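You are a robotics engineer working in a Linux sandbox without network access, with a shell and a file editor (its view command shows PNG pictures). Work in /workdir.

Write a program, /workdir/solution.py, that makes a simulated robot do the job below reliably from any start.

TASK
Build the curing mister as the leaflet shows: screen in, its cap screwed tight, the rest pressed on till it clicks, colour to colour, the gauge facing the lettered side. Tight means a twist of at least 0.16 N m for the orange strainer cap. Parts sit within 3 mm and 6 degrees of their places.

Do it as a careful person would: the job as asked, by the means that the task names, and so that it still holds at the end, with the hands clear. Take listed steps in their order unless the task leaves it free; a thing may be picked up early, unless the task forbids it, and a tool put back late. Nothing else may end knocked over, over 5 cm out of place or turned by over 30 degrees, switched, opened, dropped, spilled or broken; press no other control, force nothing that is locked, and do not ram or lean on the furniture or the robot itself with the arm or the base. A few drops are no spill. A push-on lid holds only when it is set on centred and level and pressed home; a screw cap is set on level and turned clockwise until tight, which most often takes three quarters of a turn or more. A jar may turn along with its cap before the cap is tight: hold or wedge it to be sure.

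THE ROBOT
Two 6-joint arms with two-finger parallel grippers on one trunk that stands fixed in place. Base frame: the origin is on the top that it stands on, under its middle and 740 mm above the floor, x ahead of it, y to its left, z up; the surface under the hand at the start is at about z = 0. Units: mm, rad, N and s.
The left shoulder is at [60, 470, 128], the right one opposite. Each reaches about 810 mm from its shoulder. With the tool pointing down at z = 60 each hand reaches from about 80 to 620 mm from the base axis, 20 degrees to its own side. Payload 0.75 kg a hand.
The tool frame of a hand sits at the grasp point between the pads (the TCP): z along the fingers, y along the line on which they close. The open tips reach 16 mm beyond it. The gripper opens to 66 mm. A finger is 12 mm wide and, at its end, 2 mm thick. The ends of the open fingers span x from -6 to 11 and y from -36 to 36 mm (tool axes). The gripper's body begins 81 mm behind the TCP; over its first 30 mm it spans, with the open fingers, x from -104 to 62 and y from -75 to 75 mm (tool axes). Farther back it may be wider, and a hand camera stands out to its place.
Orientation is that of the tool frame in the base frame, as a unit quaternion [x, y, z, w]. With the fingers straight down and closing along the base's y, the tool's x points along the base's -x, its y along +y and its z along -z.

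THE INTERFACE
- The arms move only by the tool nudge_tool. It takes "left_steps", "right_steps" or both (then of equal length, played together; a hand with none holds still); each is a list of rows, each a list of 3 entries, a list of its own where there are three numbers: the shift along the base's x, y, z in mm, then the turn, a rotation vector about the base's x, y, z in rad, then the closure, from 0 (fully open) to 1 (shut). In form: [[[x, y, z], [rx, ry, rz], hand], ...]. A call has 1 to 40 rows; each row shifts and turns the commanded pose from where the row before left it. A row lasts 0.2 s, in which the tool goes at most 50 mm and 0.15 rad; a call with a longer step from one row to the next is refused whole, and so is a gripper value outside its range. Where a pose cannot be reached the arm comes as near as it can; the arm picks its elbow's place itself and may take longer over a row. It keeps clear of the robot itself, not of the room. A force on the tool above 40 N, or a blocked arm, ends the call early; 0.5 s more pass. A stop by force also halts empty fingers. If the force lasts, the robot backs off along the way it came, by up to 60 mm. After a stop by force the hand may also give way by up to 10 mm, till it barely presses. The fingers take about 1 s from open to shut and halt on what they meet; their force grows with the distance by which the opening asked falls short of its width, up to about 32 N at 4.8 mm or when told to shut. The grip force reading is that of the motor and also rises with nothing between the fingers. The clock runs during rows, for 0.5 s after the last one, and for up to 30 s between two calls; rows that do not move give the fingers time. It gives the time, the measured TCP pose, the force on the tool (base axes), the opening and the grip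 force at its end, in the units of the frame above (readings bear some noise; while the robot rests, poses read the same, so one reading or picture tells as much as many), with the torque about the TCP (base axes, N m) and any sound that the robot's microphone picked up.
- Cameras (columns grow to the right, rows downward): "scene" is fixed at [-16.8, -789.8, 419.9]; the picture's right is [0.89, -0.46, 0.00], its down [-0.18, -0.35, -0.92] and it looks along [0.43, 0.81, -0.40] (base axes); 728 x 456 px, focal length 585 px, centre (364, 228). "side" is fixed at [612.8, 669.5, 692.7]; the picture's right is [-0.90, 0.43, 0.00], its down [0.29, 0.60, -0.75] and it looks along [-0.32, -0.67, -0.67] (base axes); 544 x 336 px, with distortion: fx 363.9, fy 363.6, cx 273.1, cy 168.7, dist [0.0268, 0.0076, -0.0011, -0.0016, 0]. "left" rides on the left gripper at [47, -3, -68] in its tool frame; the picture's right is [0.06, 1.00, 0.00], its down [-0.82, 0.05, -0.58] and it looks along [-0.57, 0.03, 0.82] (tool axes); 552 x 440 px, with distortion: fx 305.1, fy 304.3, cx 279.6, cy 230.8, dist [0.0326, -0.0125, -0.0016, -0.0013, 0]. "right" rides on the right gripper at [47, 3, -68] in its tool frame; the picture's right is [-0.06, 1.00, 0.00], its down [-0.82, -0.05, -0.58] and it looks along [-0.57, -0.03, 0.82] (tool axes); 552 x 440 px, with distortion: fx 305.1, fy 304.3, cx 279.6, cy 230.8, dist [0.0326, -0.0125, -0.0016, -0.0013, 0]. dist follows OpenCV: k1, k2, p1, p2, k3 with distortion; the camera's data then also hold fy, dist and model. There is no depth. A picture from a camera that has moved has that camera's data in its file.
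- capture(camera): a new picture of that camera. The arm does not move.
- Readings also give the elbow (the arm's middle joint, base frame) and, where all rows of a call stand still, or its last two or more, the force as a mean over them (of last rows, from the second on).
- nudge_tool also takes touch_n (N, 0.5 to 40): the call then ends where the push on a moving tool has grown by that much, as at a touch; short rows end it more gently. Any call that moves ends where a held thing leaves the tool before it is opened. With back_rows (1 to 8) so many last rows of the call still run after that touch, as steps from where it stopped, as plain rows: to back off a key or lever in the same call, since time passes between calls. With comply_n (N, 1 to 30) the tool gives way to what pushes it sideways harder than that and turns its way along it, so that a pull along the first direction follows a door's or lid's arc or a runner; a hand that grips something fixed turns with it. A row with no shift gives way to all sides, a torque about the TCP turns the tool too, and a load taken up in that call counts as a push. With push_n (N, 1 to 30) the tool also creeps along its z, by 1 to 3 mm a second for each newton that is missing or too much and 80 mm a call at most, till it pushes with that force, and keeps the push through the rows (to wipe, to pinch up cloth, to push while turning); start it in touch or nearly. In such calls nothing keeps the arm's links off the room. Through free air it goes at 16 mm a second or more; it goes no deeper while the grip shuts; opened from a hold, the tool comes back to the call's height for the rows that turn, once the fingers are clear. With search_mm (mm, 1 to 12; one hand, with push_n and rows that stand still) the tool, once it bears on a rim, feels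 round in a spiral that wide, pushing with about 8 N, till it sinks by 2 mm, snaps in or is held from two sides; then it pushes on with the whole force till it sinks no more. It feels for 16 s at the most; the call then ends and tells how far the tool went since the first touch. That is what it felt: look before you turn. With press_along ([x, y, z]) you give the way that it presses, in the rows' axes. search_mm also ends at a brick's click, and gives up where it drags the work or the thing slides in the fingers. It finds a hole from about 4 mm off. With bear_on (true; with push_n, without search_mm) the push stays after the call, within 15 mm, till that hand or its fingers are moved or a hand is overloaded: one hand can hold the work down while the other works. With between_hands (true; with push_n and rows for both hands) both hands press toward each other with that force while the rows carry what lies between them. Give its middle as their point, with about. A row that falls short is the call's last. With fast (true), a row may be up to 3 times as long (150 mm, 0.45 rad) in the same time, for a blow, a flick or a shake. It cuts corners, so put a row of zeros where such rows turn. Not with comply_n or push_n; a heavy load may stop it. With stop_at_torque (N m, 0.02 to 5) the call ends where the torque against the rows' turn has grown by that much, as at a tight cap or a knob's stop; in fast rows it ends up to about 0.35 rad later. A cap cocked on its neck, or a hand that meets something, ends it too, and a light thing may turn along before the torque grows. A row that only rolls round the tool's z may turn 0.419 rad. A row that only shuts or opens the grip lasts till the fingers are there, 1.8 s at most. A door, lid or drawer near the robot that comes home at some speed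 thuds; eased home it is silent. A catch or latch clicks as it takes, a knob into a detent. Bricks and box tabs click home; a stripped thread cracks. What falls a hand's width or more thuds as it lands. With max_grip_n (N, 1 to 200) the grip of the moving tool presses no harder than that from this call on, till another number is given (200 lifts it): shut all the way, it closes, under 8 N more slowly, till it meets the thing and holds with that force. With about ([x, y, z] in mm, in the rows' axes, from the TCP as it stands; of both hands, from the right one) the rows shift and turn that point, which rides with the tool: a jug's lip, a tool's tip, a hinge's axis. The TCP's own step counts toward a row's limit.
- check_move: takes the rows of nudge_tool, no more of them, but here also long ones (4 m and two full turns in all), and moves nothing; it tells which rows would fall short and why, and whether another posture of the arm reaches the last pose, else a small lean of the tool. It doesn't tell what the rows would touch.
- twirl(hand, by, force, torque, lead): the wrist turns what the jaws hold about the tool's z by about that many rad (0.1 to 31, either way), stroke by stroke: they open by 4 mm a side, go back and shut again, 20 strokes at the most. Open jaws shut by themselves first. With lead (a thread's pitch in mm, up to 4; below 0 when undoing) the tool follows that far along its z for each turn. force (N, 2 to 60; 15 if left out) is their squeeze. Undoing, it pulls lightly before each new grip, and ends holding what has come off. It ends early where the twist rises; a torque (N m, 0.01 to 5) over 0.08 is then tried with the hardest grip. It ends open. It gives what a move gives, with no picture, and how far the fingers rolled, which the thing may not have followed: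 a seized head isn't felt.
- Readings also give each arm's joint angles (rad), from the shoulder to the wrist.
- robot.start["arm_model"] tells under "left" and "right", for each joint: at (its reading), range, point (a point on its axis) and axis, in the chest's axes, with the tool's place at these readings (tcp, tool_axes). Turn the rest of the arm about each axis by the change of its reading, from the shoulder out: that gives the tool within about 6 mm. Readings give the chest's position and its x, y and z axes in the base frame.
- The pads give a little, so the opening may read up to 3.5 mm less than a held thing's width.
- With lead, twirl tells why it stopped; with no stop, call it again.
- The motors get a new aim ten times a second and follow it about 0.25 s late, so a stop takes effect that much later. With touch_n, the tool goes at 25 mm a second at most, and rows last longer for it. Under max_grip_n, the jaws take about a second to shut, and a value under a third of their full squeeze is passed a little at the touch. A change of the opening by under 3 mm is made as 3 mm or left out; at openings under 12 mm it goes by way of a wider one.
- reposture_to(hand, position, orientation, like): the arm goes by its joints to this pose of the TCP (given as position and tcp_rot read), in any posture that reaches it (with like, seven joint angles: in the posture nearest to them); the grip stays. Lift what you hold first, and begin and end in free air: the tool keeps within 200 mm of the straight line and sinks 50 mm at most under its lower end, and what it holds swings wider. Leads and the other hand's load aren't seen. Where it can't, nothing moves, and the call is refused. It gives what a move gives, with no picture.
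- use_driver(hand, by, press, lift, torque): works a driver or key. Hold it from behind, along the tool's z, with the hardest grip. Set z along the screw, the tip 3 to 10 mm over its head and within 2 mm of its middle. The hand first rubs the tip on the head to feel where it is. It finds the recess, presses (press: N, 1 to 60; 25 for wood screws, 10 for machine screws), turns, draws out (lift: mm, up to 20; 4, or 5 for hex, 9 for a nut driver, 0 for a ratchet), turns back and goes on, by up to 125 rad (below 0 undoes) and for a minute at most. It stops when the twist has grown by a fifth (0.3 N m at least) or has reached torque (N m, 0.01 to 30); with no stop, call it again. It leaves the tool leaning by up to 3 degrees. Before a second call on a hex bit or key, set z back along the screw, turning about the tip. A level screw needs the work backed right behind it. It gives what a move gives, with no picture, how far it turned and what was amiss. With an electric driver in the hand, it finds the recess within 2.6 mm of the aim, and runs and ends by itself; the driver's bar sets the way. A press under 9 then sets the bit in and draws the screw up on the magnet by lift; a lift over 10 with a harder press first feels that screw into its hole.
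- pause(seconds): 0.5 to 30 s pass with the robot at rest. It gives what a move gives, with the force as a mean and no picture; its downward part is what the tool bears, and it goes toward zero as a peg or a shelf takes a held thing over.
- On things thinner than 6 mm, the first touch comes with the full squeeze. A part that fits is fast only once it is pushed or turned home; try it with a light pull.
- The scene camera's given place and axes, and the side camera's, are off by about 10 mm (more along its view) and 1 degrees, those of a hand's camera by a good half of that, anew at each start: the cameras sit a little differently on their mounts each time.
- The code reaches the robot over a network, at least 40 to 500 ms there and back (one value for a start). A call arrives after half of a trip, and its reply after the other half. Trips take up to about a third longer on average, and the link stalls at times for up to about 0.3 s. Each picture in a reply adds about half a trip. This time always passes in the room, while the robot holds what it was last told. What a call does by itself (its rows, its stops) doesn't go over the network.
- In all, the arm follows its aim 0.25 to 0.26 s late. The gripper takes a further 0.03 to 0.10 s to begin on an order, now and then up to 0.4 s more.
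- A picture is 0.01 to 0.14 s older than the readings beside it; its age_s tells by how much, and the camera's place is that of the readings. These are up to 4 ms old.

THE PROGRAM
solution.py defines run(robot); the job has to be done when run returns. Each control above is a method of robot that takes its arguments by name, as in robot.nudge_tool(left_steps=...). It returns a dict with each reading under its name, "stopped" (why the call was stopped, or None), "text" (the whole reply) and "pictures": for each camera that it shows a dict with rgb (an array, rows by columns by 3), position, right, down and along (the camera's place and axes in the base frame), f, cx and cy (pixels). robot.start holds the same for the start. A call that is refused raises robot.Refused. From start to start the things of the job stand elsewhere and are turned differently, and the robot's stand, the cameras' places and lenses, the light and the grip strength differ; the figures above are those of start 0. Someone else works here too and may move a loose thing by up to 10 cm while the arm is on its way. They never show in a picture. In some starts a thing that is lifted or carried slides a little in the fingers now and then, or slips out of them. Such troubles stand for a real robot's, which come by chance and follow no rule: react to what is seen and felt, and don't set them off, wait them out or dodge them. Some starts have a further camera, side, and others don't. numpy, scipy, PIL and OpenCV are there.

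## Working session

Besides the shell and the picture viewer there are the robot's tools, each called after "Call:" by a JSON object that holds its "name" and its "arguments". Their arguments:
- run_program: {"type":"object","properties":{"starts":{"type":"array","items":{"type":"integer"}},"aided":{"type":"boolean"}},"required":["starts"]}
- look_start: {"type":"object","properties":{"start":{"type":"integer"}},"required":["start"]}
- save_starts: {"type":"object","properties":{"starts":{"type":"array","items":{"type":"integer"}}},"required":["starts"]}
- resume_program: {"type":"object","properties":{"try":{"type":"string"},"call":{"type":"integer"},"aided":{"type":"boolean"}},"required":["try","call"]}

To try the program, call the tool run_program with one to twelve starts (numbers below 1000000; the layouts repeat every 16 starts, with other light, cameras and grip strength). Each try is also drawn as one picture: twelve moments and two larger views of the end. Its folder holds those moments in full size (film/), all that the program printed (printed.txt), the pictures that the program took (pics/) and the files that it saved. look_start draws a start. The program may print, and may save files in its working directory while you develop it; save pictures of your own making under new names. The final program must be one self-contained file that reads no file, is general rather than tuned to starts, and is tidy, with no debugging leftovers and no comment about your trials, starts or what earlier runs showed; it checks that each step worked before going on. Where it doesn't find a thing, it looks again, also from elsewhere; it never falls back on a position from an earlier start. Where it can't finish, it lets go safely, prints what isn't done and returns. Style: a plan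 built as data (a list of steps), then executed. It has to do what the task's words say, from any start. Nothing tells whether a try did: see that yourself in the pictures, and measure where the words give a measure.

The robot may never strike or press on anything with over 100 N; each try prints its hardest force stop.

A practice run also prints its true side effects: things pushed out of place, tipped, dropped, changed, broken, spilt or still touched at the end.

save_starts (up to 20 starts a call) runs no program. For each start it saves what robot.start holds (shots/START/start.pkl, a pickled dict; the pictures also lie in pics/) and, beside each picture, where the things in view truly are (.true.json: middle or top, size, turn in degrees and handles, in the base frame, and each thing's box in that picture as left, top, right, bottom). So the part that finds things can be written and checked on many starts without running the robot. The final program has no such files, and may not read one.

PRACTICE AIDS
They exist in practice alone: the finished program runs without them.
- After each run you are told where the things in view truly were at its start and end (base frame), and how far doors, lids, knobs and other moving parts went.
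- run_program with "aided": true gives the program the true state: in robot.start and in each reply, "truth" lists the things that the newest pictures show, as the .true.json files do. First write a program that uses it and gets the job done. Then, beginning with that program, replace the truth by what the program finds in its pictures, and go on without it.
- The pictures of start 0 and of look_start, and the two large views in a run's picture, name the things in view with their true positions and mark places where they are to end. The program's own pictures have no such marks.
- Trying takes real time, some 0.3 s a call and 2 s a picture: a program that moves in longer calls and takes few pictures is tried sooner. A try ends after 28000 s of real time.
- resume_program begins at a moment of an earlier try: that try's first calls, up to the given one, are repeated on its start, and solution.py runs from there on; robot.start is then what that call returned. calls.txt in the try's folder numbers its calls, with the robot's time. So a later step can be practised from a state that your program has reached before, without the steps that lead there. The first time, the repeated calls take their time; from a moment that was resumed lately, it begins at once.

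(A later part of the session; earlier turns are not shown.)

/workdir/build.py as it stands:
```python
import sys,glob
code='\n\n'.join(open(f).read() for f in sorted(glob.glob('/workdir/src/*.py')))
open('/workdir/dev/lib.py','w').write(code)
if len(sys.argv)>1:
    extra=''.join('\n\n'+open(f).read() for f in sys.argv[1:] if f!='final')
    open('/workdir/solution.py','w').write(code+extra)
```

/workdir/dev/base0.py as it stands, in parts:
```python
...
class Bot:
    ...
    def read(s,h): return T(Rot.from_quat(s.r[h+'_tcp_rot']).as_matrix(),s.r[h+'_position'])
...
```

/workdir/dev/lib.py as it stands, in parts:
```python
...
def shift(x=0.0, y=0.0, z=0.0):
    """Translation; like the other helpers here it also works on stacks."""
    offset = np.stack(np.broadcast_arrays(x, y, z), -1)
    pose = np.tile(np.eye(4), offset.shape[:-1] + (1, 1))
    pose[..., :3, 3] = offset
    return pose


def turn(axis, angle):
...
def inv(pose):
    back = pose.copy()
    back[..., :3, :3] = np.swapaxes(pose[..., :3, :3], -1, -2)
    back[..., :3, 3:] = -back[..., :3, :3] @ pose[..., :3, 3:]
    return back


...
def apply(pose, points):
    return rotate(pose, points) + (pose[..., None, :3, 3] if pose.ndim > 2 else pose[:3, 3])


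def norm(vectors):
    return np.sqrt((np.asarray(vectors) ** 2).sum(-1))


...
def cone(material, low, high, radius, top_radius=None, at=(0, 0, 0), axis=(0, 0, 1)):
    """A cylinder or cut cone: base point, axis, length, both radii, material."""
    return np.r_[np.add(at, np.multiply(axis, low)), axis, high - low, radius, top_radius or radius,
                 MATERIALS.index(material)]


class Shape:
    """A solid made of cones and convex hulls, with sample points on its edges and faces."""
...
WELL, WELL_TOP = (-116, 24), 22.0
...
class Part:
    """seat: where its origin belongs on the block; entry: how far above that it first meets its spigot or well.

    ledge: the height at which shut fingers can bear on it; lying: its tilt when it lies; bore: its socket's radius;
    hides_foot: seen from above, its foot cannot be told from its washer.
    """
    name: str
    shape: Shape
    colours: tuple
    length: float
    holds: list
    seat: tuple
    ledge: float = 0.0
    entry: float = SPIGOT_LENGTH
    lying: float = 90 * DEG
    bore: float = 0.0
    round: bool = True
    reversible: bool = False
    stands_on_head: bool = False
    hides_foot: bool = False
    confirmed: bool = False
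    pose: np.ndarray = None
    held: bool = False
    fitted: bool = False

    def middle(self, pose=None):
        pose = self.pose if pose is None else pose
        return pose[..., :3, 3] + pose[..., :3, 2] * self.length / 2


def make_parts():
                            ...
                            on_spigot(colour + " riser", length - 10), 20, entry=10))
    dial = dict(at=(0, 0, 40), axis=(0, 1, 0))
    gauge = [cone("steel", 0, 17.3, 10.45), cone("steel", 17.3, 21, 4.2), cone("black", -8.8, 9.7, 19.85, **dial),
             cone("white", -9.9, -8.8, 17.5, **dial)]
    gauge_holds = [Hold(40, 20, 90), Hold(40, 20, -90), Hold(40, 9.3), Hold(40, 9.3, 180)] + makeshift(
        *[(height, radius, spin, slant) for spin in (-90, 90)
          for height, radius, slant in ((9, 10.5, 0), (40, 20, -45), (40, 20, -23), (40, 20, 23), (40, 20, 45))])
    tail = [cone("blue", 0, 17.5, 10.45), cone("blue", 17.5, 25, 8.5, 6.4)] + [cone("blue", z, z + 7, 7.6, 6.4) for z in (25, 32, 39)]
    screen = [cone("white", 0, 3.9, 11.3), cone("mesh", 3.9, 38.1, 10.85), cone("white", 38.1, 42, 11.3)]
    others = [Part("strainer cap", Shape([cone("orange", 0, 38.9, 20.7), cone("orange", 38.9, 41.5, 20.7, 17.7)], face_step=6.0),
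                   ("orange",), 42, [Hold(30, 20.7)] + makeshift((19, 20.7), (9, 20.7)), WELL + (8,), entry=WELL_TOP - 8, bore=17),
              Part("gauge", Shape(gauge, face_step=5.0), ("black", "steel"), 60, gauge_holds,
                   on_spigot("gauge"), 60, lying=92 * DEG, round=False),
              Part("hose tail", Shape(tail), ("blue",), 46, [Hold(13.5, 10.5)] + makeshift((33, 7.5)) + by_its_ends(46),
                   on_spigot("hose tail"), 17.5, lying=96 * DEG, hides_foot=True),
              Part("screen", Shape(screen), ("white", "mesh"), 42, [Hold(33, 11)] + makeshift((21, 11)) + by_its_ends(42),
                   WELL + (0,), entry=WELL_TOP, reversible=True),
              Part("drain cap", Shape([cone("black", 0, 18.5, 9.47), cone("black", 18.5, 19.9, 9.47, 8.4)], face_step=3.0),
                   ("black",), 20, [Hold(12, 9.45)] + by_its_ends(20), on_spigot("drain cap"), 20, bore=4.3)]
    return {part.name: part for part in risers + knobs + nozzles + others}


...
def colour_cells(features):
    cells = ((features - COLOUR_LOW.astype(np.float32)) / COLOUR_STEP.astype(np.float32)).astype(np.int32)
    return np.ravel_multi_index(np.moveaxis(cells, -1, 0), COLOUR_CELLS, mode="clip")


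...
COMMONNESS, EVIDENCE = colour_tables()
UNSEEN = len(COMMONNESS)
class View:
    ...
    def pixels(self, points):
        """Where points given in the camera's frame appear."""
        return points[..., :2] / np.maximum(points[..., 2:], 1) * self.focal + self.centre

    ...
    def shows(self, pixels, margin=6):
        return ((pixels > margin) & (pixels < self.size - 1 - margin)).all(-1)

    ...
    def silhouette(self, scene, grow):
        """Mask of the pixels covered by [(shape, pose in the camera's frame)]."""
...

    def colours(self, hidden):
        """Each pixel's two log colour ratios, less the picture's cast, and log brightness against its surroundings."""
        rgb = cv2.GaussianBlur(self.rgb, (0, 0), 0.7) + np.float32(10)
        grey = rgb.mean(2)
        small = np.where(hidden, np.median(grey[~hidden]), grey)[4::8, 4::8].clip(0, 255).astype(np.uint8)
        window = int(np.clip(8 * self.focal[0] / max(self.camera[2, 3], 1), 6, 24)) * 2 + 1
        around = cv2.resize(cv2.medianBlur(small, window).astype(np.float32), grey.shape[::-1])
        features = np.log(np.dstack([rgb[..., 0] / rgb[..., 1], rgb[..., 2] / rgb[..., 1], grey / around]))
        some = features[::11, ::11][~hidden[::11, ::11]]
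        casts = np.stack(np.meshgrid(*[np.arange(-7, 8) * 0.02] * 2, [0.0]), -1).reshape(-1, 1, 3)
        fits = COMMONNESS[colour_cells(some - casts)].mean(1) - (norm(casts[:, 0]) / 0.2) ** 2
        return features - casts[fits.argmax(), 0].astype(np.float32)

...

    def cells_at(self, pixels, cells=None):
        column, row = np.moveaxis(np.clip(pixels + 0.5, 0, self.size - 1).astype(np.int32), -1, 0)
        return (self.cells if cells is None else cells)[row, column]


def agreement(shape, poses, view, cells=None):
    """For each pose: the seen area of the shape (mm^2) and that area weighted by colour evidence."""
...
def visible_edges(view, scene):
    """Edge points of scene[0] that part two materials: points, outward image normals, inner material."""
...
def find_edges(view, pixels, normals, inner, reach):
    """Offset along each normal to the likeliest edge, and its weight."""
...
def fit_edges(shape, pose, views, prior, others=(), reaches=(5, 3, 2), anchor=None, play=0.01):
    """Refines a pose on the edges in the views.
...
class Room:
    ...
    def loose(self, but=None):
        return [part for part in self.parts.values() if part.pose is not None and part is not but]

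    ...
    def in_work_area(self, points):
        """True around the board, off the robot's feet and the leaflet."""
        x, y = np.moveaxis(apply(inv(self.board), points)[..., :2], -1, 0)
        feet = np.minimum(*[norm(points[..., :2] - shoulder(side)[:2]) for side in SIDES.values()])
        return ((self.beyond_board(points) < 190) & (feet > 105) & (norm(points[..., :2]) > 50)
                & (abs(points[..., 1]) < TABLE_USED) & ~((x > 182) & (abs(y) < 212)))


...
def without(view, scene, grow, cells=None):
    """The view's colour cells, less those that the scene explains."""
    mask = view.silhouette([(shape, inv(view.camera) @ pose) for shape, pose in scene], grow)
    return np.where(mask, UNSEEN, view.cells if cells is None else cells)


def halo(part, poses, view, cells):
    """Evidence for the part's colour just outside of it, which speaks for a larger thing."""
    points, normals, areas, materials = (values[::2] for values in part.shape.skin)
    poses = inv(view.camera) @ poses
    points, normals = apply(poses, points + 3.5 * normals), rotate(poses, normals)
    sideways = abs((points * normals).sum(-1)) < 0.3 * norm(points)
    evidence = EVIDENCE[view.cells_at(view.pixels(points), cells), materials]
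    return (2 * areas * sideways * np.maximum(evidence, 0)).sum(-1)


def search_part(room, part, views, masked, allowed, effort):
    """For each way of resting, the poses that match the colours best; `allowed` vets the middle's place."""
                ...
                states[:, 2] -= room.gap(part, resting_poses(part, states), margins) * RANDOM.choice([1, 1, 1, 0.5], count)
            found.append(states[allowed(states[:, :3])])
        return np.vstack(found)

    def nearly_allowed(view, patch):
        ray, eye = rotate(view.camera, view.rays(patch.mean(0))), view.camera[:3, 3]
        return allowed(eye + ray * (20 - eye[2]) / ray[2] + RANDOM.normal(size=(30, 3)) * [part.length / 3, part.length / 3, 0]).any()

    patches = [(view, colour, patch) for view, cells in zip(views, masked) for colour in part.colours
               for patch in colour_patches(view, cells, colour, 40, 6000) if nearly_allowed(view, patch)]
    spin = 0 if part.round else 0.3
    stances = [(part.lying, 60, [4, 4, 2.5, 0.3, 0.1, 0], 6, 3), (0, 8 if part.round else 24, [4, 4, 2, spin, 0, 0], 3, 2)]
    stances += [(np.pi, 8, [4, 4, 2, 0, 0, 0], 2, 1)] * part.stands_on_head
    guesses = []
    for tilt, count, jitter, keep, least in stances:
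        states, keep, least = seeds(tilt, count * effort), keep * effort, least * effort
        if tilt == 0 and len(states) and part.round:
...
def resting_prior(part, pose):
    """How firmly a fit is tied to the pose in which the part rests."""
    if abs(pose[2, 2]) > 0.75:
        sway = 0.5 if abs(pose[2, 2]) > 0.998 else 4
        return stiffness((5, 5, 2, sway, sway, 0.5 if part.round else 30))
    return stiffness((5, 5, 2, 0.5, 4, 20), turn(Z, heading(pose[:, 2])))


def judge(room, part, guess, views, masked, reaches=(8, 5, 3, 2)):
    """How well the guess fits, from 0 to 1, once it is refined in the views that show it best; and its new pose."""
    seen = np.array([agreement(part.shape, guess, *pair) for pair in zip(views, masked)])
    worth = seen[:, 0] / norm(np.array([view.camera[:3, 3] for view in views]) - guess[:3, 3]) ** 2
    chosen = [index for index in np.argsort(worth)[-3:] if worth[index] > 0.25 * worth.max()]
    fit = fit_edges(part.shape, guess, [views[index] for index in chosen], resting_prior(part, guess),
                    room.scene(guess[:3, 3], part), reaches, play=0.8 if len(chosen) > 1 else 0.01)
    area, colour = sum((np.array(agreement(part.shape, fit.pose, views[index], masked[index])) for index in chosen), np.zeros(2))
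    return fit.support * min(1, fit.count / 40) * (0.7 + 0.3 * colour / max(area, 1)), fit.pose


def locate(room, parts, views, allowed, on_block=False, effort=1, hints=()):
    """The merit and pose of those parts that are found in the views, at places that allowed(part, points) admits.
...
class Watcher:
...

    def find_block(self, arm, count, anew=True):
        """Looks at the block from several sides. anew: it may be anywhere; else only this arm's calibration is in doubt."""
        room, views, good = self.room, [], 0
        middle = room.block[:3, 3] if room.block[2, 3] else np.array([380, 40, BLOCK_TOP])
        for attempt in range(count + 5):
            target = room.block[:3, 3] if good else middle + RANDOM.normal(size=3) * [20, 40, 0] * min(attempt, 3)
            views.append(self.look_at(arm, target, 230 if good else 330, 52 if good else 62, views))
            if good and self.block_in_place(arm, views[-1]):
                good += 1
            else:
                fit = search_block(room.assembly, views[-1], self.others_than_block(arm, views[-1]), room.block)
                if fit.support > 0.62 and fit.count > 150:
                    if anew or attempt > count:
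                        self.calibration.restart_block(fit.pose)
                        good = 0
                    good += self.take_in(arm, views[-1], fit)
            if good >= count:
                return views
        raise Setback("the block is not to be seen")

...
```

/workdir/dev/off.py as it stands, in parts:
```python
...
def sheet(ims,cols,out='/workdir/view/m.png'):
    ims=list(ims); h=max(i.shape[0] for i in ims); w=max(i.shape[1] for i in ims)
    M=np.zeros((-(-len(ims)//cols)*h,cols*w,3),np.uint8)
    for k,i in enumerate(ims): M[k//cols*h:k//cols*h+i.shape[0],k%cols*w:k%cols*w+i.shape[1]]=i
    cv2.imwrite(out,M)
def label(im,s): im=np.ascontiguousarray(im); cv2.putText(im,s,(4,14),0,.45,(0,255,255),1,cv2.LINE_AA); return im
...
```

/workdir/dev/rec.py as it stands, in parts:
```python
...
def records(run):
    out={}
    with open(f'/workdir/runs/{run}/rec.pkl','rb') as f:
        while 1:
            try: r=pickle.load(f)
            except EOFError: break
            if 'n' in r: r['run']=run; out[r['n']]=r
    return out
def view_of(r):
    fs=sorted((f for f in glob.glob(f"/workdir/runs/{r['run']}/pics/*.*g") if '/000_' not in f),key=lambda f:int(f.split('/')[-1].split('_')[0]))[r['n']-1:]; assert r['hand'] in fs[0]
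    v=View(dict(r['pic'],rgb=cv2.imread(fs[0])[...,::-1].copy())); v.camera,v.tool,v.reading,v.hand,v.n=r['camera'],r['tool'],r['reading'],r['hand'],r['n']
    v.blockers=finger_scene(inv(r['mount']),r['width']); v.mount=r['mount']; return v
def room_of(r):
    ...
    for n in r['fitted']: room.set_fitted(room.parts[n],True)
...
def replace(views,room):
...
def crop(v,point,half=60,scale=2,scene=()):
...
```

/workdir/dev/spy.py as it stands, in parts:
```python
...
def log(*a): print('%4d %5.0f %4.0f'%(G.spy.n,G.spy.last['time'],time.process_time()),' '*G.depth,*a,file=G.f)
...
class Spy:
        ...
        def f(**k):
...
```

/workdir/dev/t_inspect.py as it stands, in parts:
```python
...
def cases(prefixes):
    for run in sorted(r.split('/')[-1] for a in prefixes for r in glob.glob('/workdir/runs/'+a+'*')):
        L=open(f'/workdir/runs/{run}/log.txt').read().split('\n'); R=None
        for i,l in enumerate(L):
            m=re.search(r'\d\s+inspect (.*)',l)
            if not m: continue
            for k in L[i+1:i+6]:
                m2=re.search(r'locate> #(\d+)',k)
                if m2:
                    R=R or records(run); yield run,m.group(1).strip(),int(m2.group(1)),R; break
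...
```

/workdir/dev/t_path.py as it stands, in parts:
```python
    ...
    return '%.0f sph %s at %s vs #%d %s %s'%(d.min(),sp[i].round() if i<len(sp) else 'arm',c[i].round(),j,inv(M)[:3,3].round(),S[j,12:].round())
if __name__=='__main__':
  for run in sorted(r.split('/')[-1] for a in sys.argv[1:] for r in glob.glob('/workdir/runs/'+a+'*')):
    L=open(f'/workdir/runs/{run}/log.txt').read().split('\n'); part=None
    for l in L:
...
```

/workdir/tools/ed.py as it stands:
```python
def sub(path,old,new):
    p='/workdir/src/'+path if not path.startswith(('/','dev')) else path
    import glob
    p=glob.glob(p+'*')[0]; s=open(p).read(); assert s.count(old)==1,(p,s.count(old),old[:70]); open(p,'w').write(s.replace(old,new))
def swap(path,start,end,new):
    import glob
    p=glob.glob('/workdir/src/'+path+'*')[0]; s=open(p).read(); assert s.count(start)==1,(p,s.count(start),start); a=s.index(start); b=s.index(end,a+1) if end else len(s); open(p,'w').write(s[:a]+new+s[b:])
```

View /workdir/view/m.png

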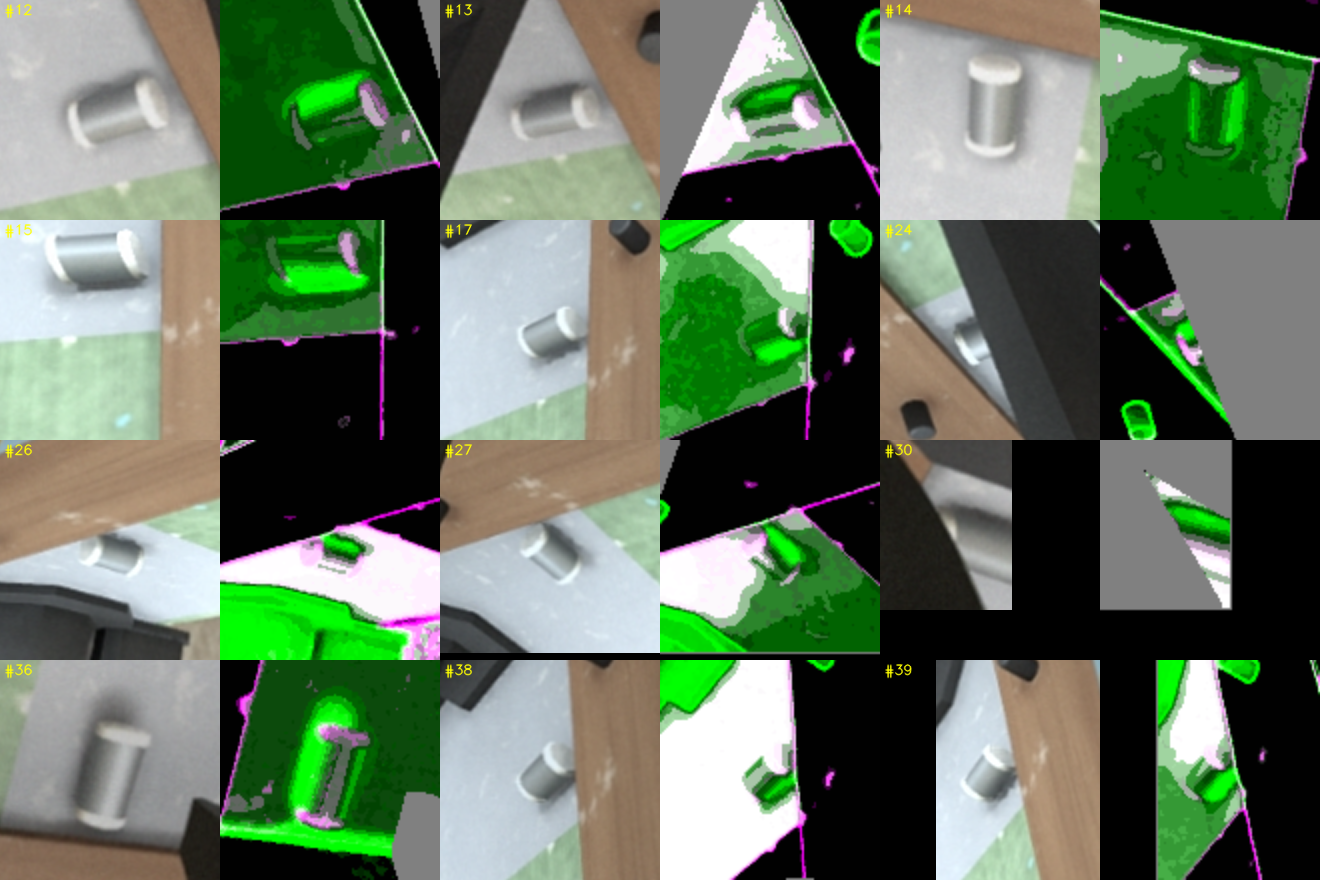

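```bash
cd /workdir/dev; sed -n 1,62p ../src/35_vision.py; cat > t_screen.py <<'EOF'
from t_path import *
import lib
def survey_sets(run):
    L=open(f'/workdir/runs/{run}/log.txt').read().split('\n'); out=[]; 
    for i,l in enumerate(L):
        if re.search(r'\d\s+survey $',l):
            ns=[]; blocks=[]
            for k in L[i+1:]:
                if 'find_block' in k: blocks.append([])
                m=re.search(r'take_in> #(\d+)',k)
                if m: blocks[-1].append(int(m.group(1)))
                m=re.search(r'locate> #(\d+)',k)
                if m: last=int(m.group(1)); break
                if 'SETBACK' in k: last=None; break
            if last and len(blocks)==2: out.append(blocks[0][:2]+list(range(blocks[0][-1]+1,blocks[0][-1]+7))+blocks[1][:2]+list(range(last-5,last+1)))
    return out
def setup(run,ns,R=None):
    R=R or records(run); room=room_of(R[ns[-1]+1]); V=[view_of(R[n]) for n in ns]; replace(V,room); return R,room,V
if __name__=='__main__':
  run=sys.argv[1]; R=records(run)
  for ns in survey_sets(run):
    R,room,V=setup(run,ns,R); p=room.parts['screen']; p.pose=None; t=[R[n]['truth']['screen'] for n in ns if 'screen' in R[n]['truth']][0]
    masked=[without(v,[(room.assembly,room.block)]+[(q.shape,q.pose) for q in room.loose()],4) for v in V]
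    sc=lambda P:[int((agreement(p.shape,P,v,c)[1]-halo(p,P[None],v,c)[0])) if v.shows(v.pixels(apply(inv(v.camera),p.middle(P)[None])),-20)[0] else 0 for v,c in zip(V,masked)]
    best=max((judge(room,p,shift(*t['centre'])@shift(dx,dy)@turn(Z,a)@turn(Y,np.pi/2)@shift(z=-21),V,masked) for a in np.arange(0,3.1,.3) for dx,dy in ((0,0),(-4,0),(4,0),(0,4),(0,-4))),key=lambda r:r[0])
    print('true %.2f'%best[0],p.middle(best[1]),sum(sc(best[1])),[s for s in sc(best[1]) if s])
    for g in search_part(room,p,V,masked,room.in_work_area,2): print('   ',p.middle(g).round(),sum(sc(g)),'%.2f'%judge(room,p,g,V,masked)[0],end='')
    print()
EOF
python3 t_screen.py 027_start68
```

```text
COLOUR_LOW, COLOUR_STEP, COLOUR_CELLS = np.array([-1.1, -1.8, -2.0]), np.array([0.025, 0.025, 0.125]), (104, 104, 30)


def colour_cells(features):
    cells = ((features - COLOUR_LOW.astype(np.float32)) / COLOUR_STEP.astype(np.float32)).astype(np.int32)
    return np.ravel_multi_index(np.moveaxis(cells, -1, 0), COLOUR_CELLS, mode="clip")


def colour_tables():
    """Per colour cell: how common it is, and the evidence for each material. The last cell is 'unseen'."""
    grid = COLOUR_LOW + COLOUR_STEP * (np.indices(COLOUR_CELLS).reshape(3, -1).T + 0.5)
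    density = np.zeros((len(grid), len(MATERIALS)), np.float32)
    for material, weight, mean, (aa, ba, bb, ca, cb, cc) in COLOURS:
        root = np.array([[aa, 0, 0], [ba, bb, 0], [ca, cb, cc]])
        distance = norm((grid - mean) @ np.linalg.inv(root).T) ** 2
        density[:, MATERIALS.index(material)] += weight / (aa * bb * cc) * (1 + distance / 12) ** -7.5
    shares = np.where(np.isin(MATERIALS, ["other", "wood"]), 1, 0.02).astype(np.float32)
    overall = density @ shares + 0.01
    evidence = np.clip(np.log(density / (overall[:, None] - density * (shares == 1)) + 1e-9) / 2, -1, 1)
    return np.log(overall), np.pad(evidence, ((0, 1), (0, 0)))


COMMONNESS, EVIDENCE = colour_tables()
UNSEEN = len(COMMONNESS)


class View:
    """An undistorted hand-camera picture, with the camera's pose and the fingers that block it."""

    def __init__(self, picture):
        size, distortion = picture["rgb"].shape[1::-1], np.array(picture.get("dist", np.zeros(5)), float)
        lens = np.array([[picture["f"], 0, picture["cx"]], [0, picture.get("fy", picture["f"]), picture["cy"]], [0, 0, 1]])
        ideal = cv2.getOptimalNewCameraMatrix(lens, distortion, size, 0)[0]
        self.size, self.focal, self.centre = np.array(size), ideal.diagonal()[:2], ideal[:2, 2]
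        maps = cv2.initUndistortRectifyMap(lens, distortion, None, ideal, size, cv2.CV_32FC1)
        self.rgb = cv2.remap(picture["rgb"].astype(np.float32), *maps, cv2.INTER_LINEAR, borderMode=cv2.BORDER_REPLICATE)
        left, _, right = np.linalg.svd(np.c_[picture["right"], picture["down"], picture["along"]])
        self.reported = self.camera = frame(left @ right, picture["position"])
        self.blockers = []

    def pixels(self, points):
        """Where points given in the camera's frame appear."""
        return points[..., :2] / np.maximum(points[..., 2:], 1) * self.focal + self.centre

    def rays(self, pixels):
        return unit(np.concatenate([(pixels - self.centre) / self.focal, np.ones(pixels.shape[:-1] + (1,))], -1))

    def shows(self, pixels, margin=6):
        return ((pixels > margin) & (pixels < self.size - 1 - margin)).all(-1)

    def sample(self, pixels):
        return cv2.remap(self.rgb, pixels.astype(np.float32), None, cv2.INTER_LINEAR, borderMode=cv2.BORDER_REPLICATE)

    def silhouette(self, scene, grow):
        """Mask of the pixels covered by [(shape, pose in the camera's frame)]."""
        mask = np.zeros(self.rgb.shape[:2], np.uint8)
        for shape, pose in scene:
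            for corners in shape.convex_pieces:
                points = apply(pose, corners)
                if points[:, 2].max() > 10:
                    pixels = np.clip(self.pixels(points), -9000, 9000).round().astype(np.int32)
                    cv2.fillConvexPoly(mask, cv2.convexHull(pixels), 1)
true 0.53 [157.26 218.41   8.91] 72 [-20, -43, 53, -79, 84, 77]
    [174. 387.  12.] 1437 0.20    [173. 390.  12.] 1285 0.21    [173. 397.   8.] 1079 0.25    [168. 381.  27.] 1007 0.12    [159. 389.  11.] 1000 0.12    [164. 384.  13.] 989 0.10    [173. 381.  10.] 972 0.18    [176. 366.  11.] 790 0.19
true 0.48 [157.34 218.64  11.57] -180 [79, 42, 109, -27, -383]
    [174. 375.  15.] 1716 0.24    [176. 372.  16.] 1565 0.21    [175. 360.  14.] 1436 0.20    [180. 387.  18.] 1341 0.24    [166. 387.  11.] 1127 0.13    [169. 385.  11.] 1025 0.23    [173. 397.  13.] 986 0.20    [170. 386.  14.] 758 0.15
true 0.52 [156.97 219.05  12.07] -510 [-293, -138, -79]
    [162. 442.  17.] 843 0.19    [169. 386.  16.] 711 0.22    [162. 430.  16.] 630 0.11    [151. 378.  16.] 621 0.08    [170. 426.  16.] 595 0.11    [174. 423.  25.] 582 0.10    [177. 389.  18.] 532 0.18    [165. 388.  11.] 481 0.25    [224. 517.  21.] 370 0.02
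true 0.47 [159.43 219.23   7.5 ] -525 [-337, -200, 12]
    [172. 397.  14.] 657 0.14    [172. 384.  13.] 630 0.23    [170. 394.  13.] 573 0.14    [162. 420.  10.] 588 0.12    [  5. 567.  17.] 552 0.76    [172. 381.  14.] 521 0.22    [164. 404.  12.] 496 0.10    [173. 402.  10.] 516 0.19    [159. 328.  17.] 301 0.04
true 0.52 [157.7  218.11   9.96] -615 [-112, -131, -423, -106, 77, 13, 67]
    [631. 266.  14.] 879 0.18    [645. 258.  13.] 866 0.13    [654. 260.  13.] 852 0.17    [628. 262.  14.] 775 0.18    [172. 367.  13.] 742 0.19    [641. 261.  12.] 674 0.27    [649. 266.  16.] 660 0.12    [640. 266.  17.] 643 0.19
```

```bash
cd /workdir/dev; grep -h -m3 "locate>.*screen\|judge" ../runs/027_start75/log.txt ../runs/023_start59/log.txt ../runs/022_start52/log.txt | sed 's/locate> \(#[0-9]*\).*screen/\1 screen/' | cut -c1-120; python3 - <<'EOF'
from t_path import *
ims=[]
for run,ns in (('027_start75',(25,26,27)),('023_start59',(25,26,27)),('022_start52',(25,26,)),('027_start68',(36,))):
    R=records(run)
    for n in ns:
        r=R[n]; v=view_of(r); room=room_of(r); p=room.parts['screen']; t=r['truth']['screen']; p.pose=None
        m,P=max((judge(room,p,shift(*t['centre'])@shift(dx,dy)@turn(Z,a)@turn(Y,np.pi/2)@shift(z=-21),[v],[v.cells]) for a in np.arange(0,3.1,.3) for dx,dy in ((0,0),(-4,0),(4,0),(0,4),(0,-4))),key=lambda r:r[0])
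        im=crop(v,p.middle(P),58,3); sc=[(p.shape,inv(v.camera)@P)]+v.blockers; pts,nr,inner=visible_edges(v,sc); px=v.pixels(apply(sc[0][1],pts)); off,w=find_edges(v,px,nr,inner,2)
        u=(v.pixels(apply(inv(v.camera),p.middle(P)))*3).astype(int)-174
        for q,o,ww in zip(px,off,w): cv2.circle(im,tuple(np.round((q+.5)*3-.5-u).astype(int)),1,(0,200,0) if ww>.4 and abs(o)<1 else (0,0,255) if ww>.4 else (255,0,0),-1)
        ims.append(label(im,'       %s %.2f'%(run[-2:],m)))
sheet(ims,4)
EOF
```

```text
  78   124   24   #24 screen 0.56 err [-2.2  0.1 -2.5] tilt 90/90; yellow nozzle 0.51 err [0.7 3.1 1. ] tilt 92/90
  86   163   25    #26 screen 0.70 err [-1.7  0.7 -1. ] tilt 93/90
  91   180   26    judge #27 0.69 moved [-1.6 -0.9 -0.1 -0.   1.2 -1.5] err [-3.4  0.3 -0.6] tilt 86/90
  76   110   13   #24 screen 0.46 err [-2.9 -0.7 -5.5] tilt 92/90
  84   139   14    #26 screen 0.66 err [-4.2 -1.  -0.4] tilt 93/90
  88   149   14    judge #27 0.46 moved [ 0.5  1.1  1.5  0.2 -7.8  0.7] err [-3.4 -0.2 -1.8] tilt 101/90
  96   132   24   #24 screen 0.64 err [ 1.6 -1.9 -2.2] tilt 95/90
 107   173   25    #26 screen 0.51 err [ 0.7 -3.8 -2.6] tilt 88/90
 112   189   26    judge #27 0.74 moved [ 0.7  2.  -0.3  0.1 -1.9 -1. ] err [ 1.4 -2.1 -2.2] tilt 86/90
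```

View /workdir/view/m.png

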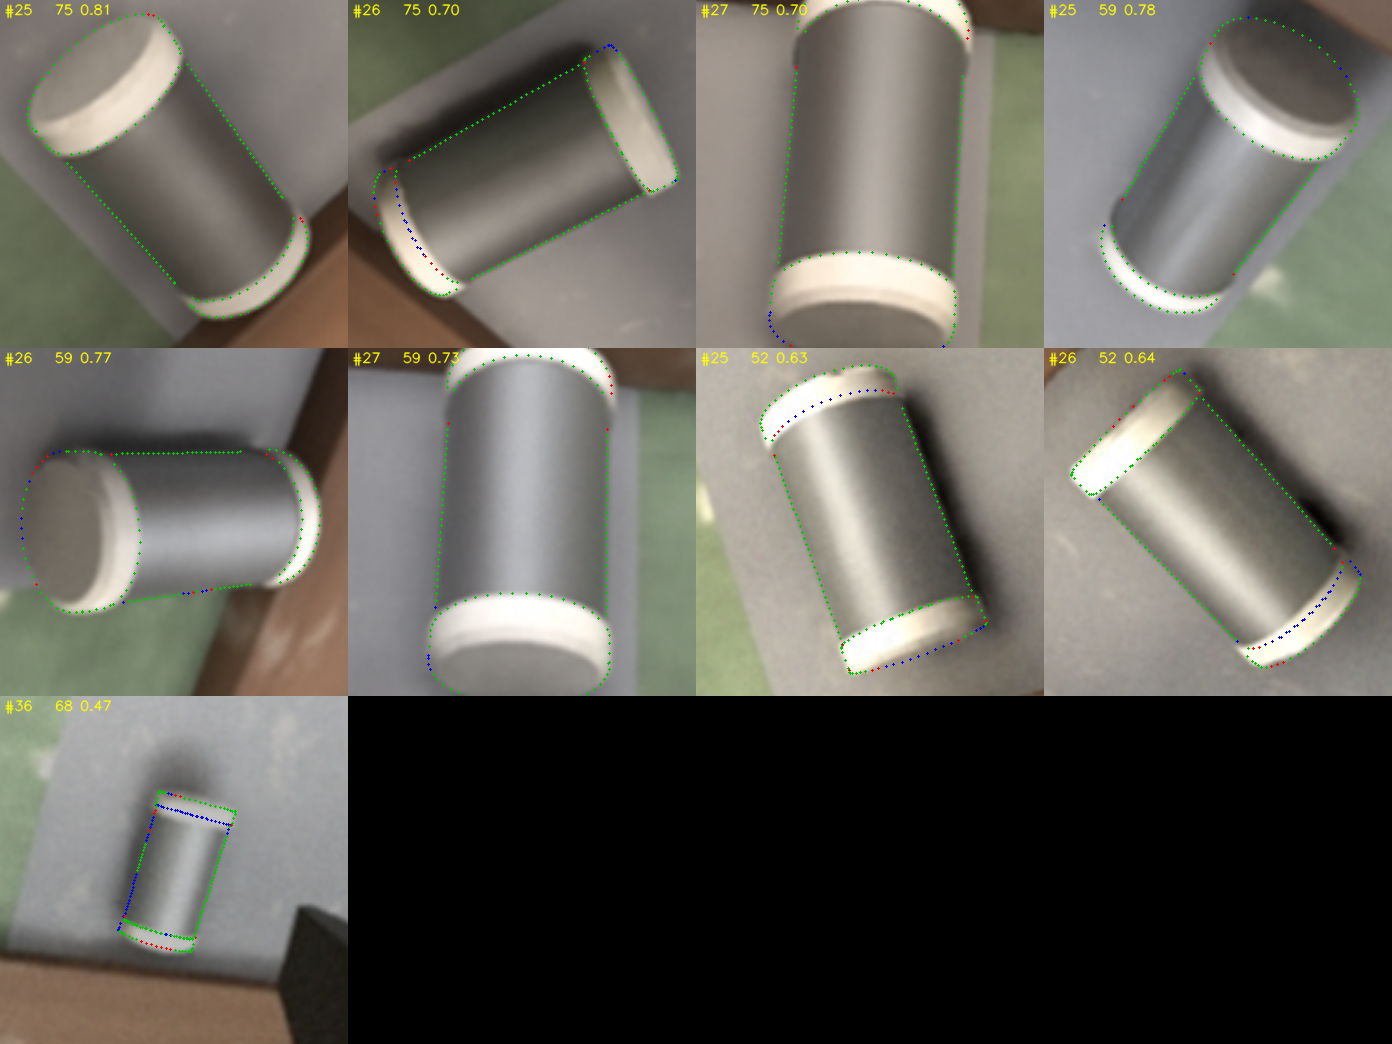

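```bash
cd /workdir/dev; cat > t_sshape.py <<'EOF'
from t_inspect import *
data=[]
for run,name,n,R in cases(['022','023','027']):
    if name!='screen' or 'screen' not in R[n+1]['poses']: continue
    P=R[n+1]['poses']['screen']; t=R[n]['truth'].get('screen')
    if t is None or norm(apply(P,np.array([0,0,21.]))-t['centre'])>14: continue
    data.append(([view_of(R[k]) for k in (n-1,n)],P,room_of(R[n])))
    for v in data[-1][0]: v.cells
print(len(data))
def shape(L,w,r,rm,b,bz):
    return Shape([cone("white",0,bz,r-b,r),cone("white",bz,w,r),cone("mesh",w,L-w,rm),cone("white",L-w,L-bz,r),cone("white",L-bz,L,r,r-b)])
def ev(x):
    s=shape(*x); out=[]
    for V,P,room in data:
        P=P@shift(z=21-x[0]/2); f=fit_edges(s,P,V,resting_prior(room.parts['screen'],P),(),(4,3,2),play=.8); out.append((f.support,abs(P[2,2])<.5))
    out=np.array(out); return (out[out[:,1]==0,0].mean()+out[out[:,1]==1,0].mean())/2,out[out[:,1]==0,0].mean(),out[out[:,1]==1,0].mean()
x=np.array([42,3.9,11.3,10.85,0.01,1.0]); best=ev(x); print(x,best,flush=True)
for step in (.6,.4,.2):
    for i in (1,4,2,3,0,5):
        for sg in (1,-1):
            moved_=False
            while 1:
                y=x.copy(); y[i]+=sg*step*(.5 if i in(2,3) else 1)
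                if y[4]<0 or y[5]<.3 or y[5]>y[1]-.5: break
                e=ev(y)
                if e[0]>best[0]: x,best,moved_=y,e,True
                else: break
            if moved_: break
    print(x,best,flush=True)
EOF
time python3 t_sshape.py
```

```text
32
[42.    3.9  11.3  10.85  0.01  1.  ] (np.float64(0.7666843253290776), np.float64(0.7819565328818984), np.float64(0.7514121177762568))
[41.4   4.5  11.6  10.85  0.61  1.  ] (np.float64(0.8770590075885182), np.float64(0.8816514933062366), np.float64(0.8724665218707998))
[41.4   4.5  11.4  10.85  0.61  0.6 ] (np.float64(0.8870432002053827), np.float64(0.8950781544337811), np.float64(0.8790082459769843))
[41.4   4.7  11.3  10.85  0.61  0.8 ] (np.float64(0.8932291356136199), np.float64(0.8954593928210077), np.float64(0.8909988784062323))
real	0m32.747s
user	0m32.826s
sys	0m0.405s
```

```bash
cd /workdir; cat > /tmp/e1.py <<'EOF'
exec(open('/workdir/tools/ed.py').read())
sub('25','''    screen = [cone("white", 0, 3.9, 11.3), cone("mesh", 3.9, 38.1, 10.85), cone("white", 38.1, 42, 11.3)]
''','''    screen = [cone("white", 0.3, 1.1, 10.7, 11.3), cone("white", 1.1, 5, 11.3), cone("mesh", 5, 37, 10.85),
              cone("white", 37, 40.9, 11.3), cone("white", 40.9, 41.7, 11.3, 10.7)]
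''')
EOF
python3 /tmp/e1.py; python3 build.py; sed -n 1,95p src/20_shapes.py; cd dev; cat > t_fine.py <<'EOF'
from t_screen import *
import lib
def fine_cells(v,mm,gain):
    hidden=v.silhouette(v.blockers,3); F=v.colours(hidden); grey=(cv2.GaussianBlur(v.rgb,(0,0),.7)+np.float32(10)).mean(2)
    small=np.where(hidden,np.median(grey[~hidden]),grey)[2::4,2::4].clip(0,255).astype(np.uint8)
    window=int(np.clip(mm/8*v.focal[0]/max(v.camera[2,3],1),2,24))*2+1
    F[...,2]=np.clip(gain*np.log(grey/cv2.resize(cv2.medianBlur(small,window).astype(np.float32),grey.shape[::-1])),-.6,.6)
    cells=colour_cells(F); cells[hidden]=cells[[0,-1]]=cells[:,[0,-1]]=UNSEEN; return cells
def trial(run,ns,R,settings):
    R,room,V=setup(run,ns,R); p=room.parts['screen']; p.pose=None; t=[R[n]['truth']['screen'] for n in ns if 'screen' in R[n]['truth']][0]; out=[]
    for s in settings:
        masked=[without(v,[(room.assembly,room.block)]+[(q.shape,q.pose) for q in room.loose()],4,None if s is None else fine_cells(v,*s)) for v in V]
        res=[judge(room,p,g,V,masked) for g in search_part(room,p,V,masked,room.in_work_area,2)]
        good=max([m for m,P in res if norm(p.middle(P)-t['centre'])<14],default=0); bad=max([m for m,P in res if norm(p.middle(P)-t['centre'])>14],default=0)
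        out.append('%.2f/%.2f'%(good,bad))
    print(run[-2:],ns[-1],t['centre'],*out,flush=True)
if __name__=='__main__':
    S=eval(sys.argv[1])
    for run in sys.argv[2:]:
        R=records(run)
        for ns in survey_sets(run)[:3 if run[-2:]=='68' else 1]: trial(run,ns,R,S)
EOF
S="[None,(30,2),(30,3),(45,2),(45,3),(60,2)]"; (python3 t_fine.py "$S" 027_start68 027_start70 > /tmp/a.txt & python3 t_fine.py "$S" 027_start75 023_start59 022_start52 027_start67  > /tmp/b.txt; wait); cat /tmp/a.txt /tmp/b.txt
```

```text
# ---------------------------------------------------------------- shapes

MATERIALS = ["other", "red", "yellow", "green", "blue", "orange", "black", "white", "steel", "mesh",
             "brass", "block", "wood", "finger"]


def cone(material, low, high, radius, top_radius=None, at=(0, 0, 0), axis=(0, 0, 1)):
    """A cylinder or cut cone: base point, axis, length, both radii, material."""
    return np.r_[np.add(at, np.multiply(axis, low)), axis, high - low, radius, top_radius or radius,
                 MATERIALS.index(material)]


class Shape:
    """A solid made of cones and convex hulls, with sample points on its edges and faces."""

    def __init__(self, cones=(), hulls=(), edge_step=1.5, face_step=4.0):
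        self.cones = np.array(cones, float).reshape(-1, 10)
        self.hulls = [(MATERIALS.index(material), ConvexHull(corners)) for material, corners in hulls]
        self.planes = [np.unique(hull.equations.round(5), axis=0) for _, hull in self.hulls]
        self.edge_step, self.face_step = edge_step, face_step

    @staticmethod
    def _ring(axis, radius, step):
        angles = np.linspace(0, 2 * np.pi, max(8, int(2 * np.pi * radius / step)), endpoint=False)[:, None]
        first = unit(np.cross(axis, [1, 0.1, 0]))
        return np.cos(angles) * first + np.sin(angles) * np.cross(axis, first)

    @cached_property
    def creases(self):
        """Rows of point and direction along all sharp edges."""
        rows = []
        for piece in self.cones:
            base, axis = piece[:3], piece[3:6]
            for height, radius in ((0, piece[7]), (piece[6], piece[8])):
                ring = self._ring(axis, radius, self.edge_step)
                rows.append(np.c_[base + axis * height + radius * ring, np.cross(axis, ring)])
        for _, hull in self.hulls:
            for face, corner in np.ndindex(hull.neighbors.shape):
                other = hull.neighbors[face, corner]
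                if other > face and hull.equations[face, :3] @ hull.equations[other, :3] < 0.9999:
                    start, end = hull.points[np.delete(hull.simplices[face], corner)]
                    count = int(norm(end - start) / (2 * self.edge_step)) + 1
                    points = start + (end - start) * (np.arange(count)[:, None] + 0.5) / count
                    rows.append(np.c_[points, np.tile(unit(end - start), (count, 1))])
        return np.vstack(rows)

    def outline(self, eye):
        """The creases and the cones' flanks as seen from a point in the shape's frame."""
        rows = [self.creases]
        for piece in self.cones:
            base, axis, length, radius = piece[:3], piece[3:6], piece[6], piece[7]
            slope, height = (piece[8] - radius) / length, (eye - base) @ axis
            across = eye - base - height * axis
            cosine = (radius + slope * height) / (norm(across) + 1e-9)
            count = int(length / self.edge_step * 1.5)
            if abs(cosine) < 0.98 and count > 1:
                heights = (np.arange(count)[:, None] + 0.5) / count * length
                for sine in np.sqrt(1 - cosine ** 2) * np.array([-1, 1]):
                    out = unit(across) * cosine + np.cross(axis, unit(across)) * sine
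                    rows.append(np.c_[base + axis * heights + out * (radius + slope * heights),
                                      np.tile(unit(axis + slope * out), (count, 1))])
        return np.hsplit(np.vstack(rows), 2)

    @cached_property
    def skin(self):
        """Points, normals, areas and materials of samples of the outer surface."""
        rows, step = [], self.face_step

        def add(points, normals, area, material):
            rows.append(np.c_[points, np.broadcast_to(normals, points.shape),
                              np.tile([area / len(points), material], (len(points), 1))])

        for piece in self.cones:
            base, axis, (length, low, high, material) = piece[:3], piece[3:6], piece[6:]
            count = max(1, round(length / step))
            for share in (np.arange(count) + 0.5) / count:
                radius = low + share * (high - low)
                ring = self._ring(axis, radius, step * 1.3)
                add(base + axis * share * length + ring * radius, unit(ring + axis * (low - high) / length),
                    2 * np.pi * radius * np.hypot(length, low - high) / count, material)
            for height, radius, way in ((0, low, -1), (length, high, 1)):
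                count = max(1, round(radius / step))
                for inner in (np.arange(count) + 0.5) / count * radius:
                    add(base + axis * height + inner * self._ring(axis, inner, step * 1.3), way * axis,
                        2 * np.pi * inner * radius / count, material)
        for material, hull in self.hulls:
            for corners, plane in zip(hull.points[hull.simplices], hull.equations):
                area = norm(np.cross(corners[1] - corners[0], corners[2] - corners[0])) / 2
                if area > step ** 2:
                    add(RANDOM.dirichlet([1, 1, 1], int(area / step ** 2 / 3) + 1) @ corners, plane[:3], area, material)
        rows = np.vstack(rows)
        rows = rows[~self.contains(rows[:, :3] + 0.3 * rows[:, 3:6])]
        return rows[:, :3], rows[:, 3:6], rows[:, 6], rows[:, 7].astype(int)

    @cached_property
68 24 [156.0, 221.0, 11.0] 0.00/0.25 0.64/0.32 0.69/0.33 0.66/0.38 0.00/0.42 0.00/0.40
68 44 [156.0, 221.0, 11.0] 0.00/0.29 0.57/0.31 0.59/0.35 0.57/0.32 0.58/0.39 0.56/0.29
68 60 [156.0, 221.0, 11.0] 0.00/0.24 0.50/0.33 0.54/0.38 0.00/0.36 0.56/0.39 0.00/0.39
70 24 [200.0, 199.0, 33.0] 0.91/0.00 0.83/0.00 0.84/0.00 0.87/0.00 0.88/0.34 0.90/0.39
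75 24 [158.0, 197.0, 11.0] 0.68/0.26 0.75/0.23 0.77/0.27 0.75/0.23 0.78/0.38 0.73/0.26
59 24 [158.0, 197.0, 11.0] 0.64/0.25 0.68/0.25 0.70/0.26 0.70/0.23 0.72/0.30 0.69/0.23
52 24 [156.0, 221.0, 11.0] 0.72/0.23 0.82/0.17 0.84/0.18 0.82/0.22 0.84/0.38 0.80/0.39
67 24 [314.0, 375.0, 33.0] 0.95/0.00 0.88/0.28 0.89/0.28 0.95/0.00 0.95/0.39 0.95/0.25
```

```bash
cd /workdir; cat > /tmp/e1.py <<'EOF'
exec(open('/workdir/tools/ed.py').read())
swap('35','    def colours(self, hidden):','    def cells_at','''    @cached_property
    def hidden(self):
        """Mask of the fingers and the picture's border."""
        return self.silhouette(self.blockers, 3) | np.pad(np.zeros(self.size[::-1] - 2, bool), 1, constant_values=True)

    def colours(self, span):
        """Each pixel's two log colour ratios, and its log brightness against surroundings about `span` mm wide."""
        rgb = cv2.GaussianBlur(self.rgb, (0, 0), 0.7) + np.float32(10)
        grey = rgb.mean(2)
        small = np.where(self.hidden, np.median(grey[~self.hidden]), grey)[2::4, 2::4].clip(0, 255).astype(np.uint8)
        window = int(np.clip(span / 8 * self.focal[0] / max(self.camera[2, 3], 1), 2, 48)) * 2 + 1
        around = cv2.resize(cv2.medianBlur(small, window).astype(np.float32), grey.shape[::-1])
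        return np.log(np.dstack([rgb[..., 0] / rgb[..., 1], rgb[..., 2] / rgb[..., 1], grey / around]))

    @cached_property
    def colour_cast(self):
        some = self.colours(130)[::11, ::11][~self.hidden[::11, ::11]]
        casts = np.stack(np.meshgrid(*[np.arange(-7, 8) * 0.02] * 2, [0.0]), -1).reshape(-1, 1, 3)
        fits = COMMONNESS[colour_cells(some - casts)].mean(1) - (norm(casts[:, 0]) / 0.2) ** 2
        return casts[fits.argmax(), 0].astype(np.float32)

    @cached_property
    def cells(self):
        return np.where(self.hidden, UNSEEN, colour_cells(self.colours(130) - self.colour_cast))

    @cached_property
    def fine_cells(self):
        """Like cells, with small contrasts within a short way brought out."""
        features = self.colours(30) - self.colour_cast
        features[..., 2] = np.clip(3 * features[..., 2], -0.6, 0.6)
        return np.where(self.hidden, UNSEEN, colour_cells(features))

''')
sub('25','''    hides_foot: seen from above, its foot cannot be told from its washer.
''','''    hides_foot: seen from above, its foot cannot be told from its washer; faint: it hardly stands out from a grey top.
''')
sub('25','''    hides_foot: bool = False
''','''    hides_foot: bool = False
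    faint: bool = False
''')
sub('25','entry=WELL_TOP, reversible=True),','entry=WELL_TOP, reversible=True, faint=True),')
sub('40','''def halo(part''','''def suited(part, views, masked):
    """The views' masked colour cells, in the kind that shows the part best."""
    return [np.where(cells == UNSEEN, UNSEEN, view.fine_cells) for view, cells in zip(views, masked)] if part.faint else masked


def halo(part''')
sub('40','''    patches = [(view, colour, patch) for view''','''    masked = suited(part, views, masked)
    patches = [(view, colour, patch) for view''')
sub('40','''    seen = np.array([agreement(part.shape, guess, *pair)''','''    masked = suited(part, views, masked)
    seen = np.array([agreement(part.shape, guess, *pair)''')
EOF
python3 /tmp/e1.py; python3 build.py; cd dev; cat > t_survey.py <<'EOF'
from t_screen import *
runs=sorted(r.split('/')[-1] for a in sys.argv[1:] for r in glob.glob('/workdir/runs/'+a+'*'))
for run in runs:
    R=records(run); ns=survey_sets(run)[0]; R,room,V=setup(run,ns,R); T={}
    for n in ns: T.update(R[n]['truth'])
    for p in room.parts.values(): p.pose=None
    t0=time.time(); F=locate(room,list(room.parts.values()),V,lambda p,x:room.in_work_area(x),False,2); out=[]
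    for p in room.parts.values():
        if p not in F: out.append('MISSING '+p.name)
        elif p.name in T and (norm(p.middle(F[p][1])-T[p.name]['centre'])>16 or F[p][0]<.6): out.append('%s %.2f %.0fmm'%(p.name,F[p][0],norm(p.middle(F[p][1])-T[p.name]['centre'])))
    print(run,'%.0fs'%(time.time()-t0),'screen %.2f'%F.get(room.parts['screen'],[0])[0],out,flush=True)
EOF
(python3 t_inspect.py 027 023 > /tmp/a.txt; python3 t_survey.py 023_start5 >> /tmp/a.txt) & (python3 t_survey.py 027 > /tmp/b.txt); wait; cat /tmp/a.txt /tmp/b.txt
```

```text
361 cases; mean merit 0.899; time 0.53
023_start56 30s screen 0.82 []
023_start57 28s screen 0.81 ['yellow knob 0.58 4mm']
023_start58 27s screen 0.74 []
023_start59 25s screen 0.70 []
027_start67 25s screen 0.90 []
027_start68 26s screen 0.69 []
027_start70 29s screen 0.87 []
027_start71 24s screen 0.81 ['yellow riser 0.59 9mm', 'yellow nozzle 0.59 8mm']
027_start72 25s screen 0.85 []
027_start73 30s screen 0.87 []
027_start74 31s screen 0.84 []
027_start75 23s screen 0.74 ['yellow nozzle 0.52 3mm']
027_start76 24s screen 0.81 []
027_start77 31s screen 0.74 []
027_start78 37s screen 0.00 ['MISSING screen']
027_start79 22s screen 0.85 []
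```

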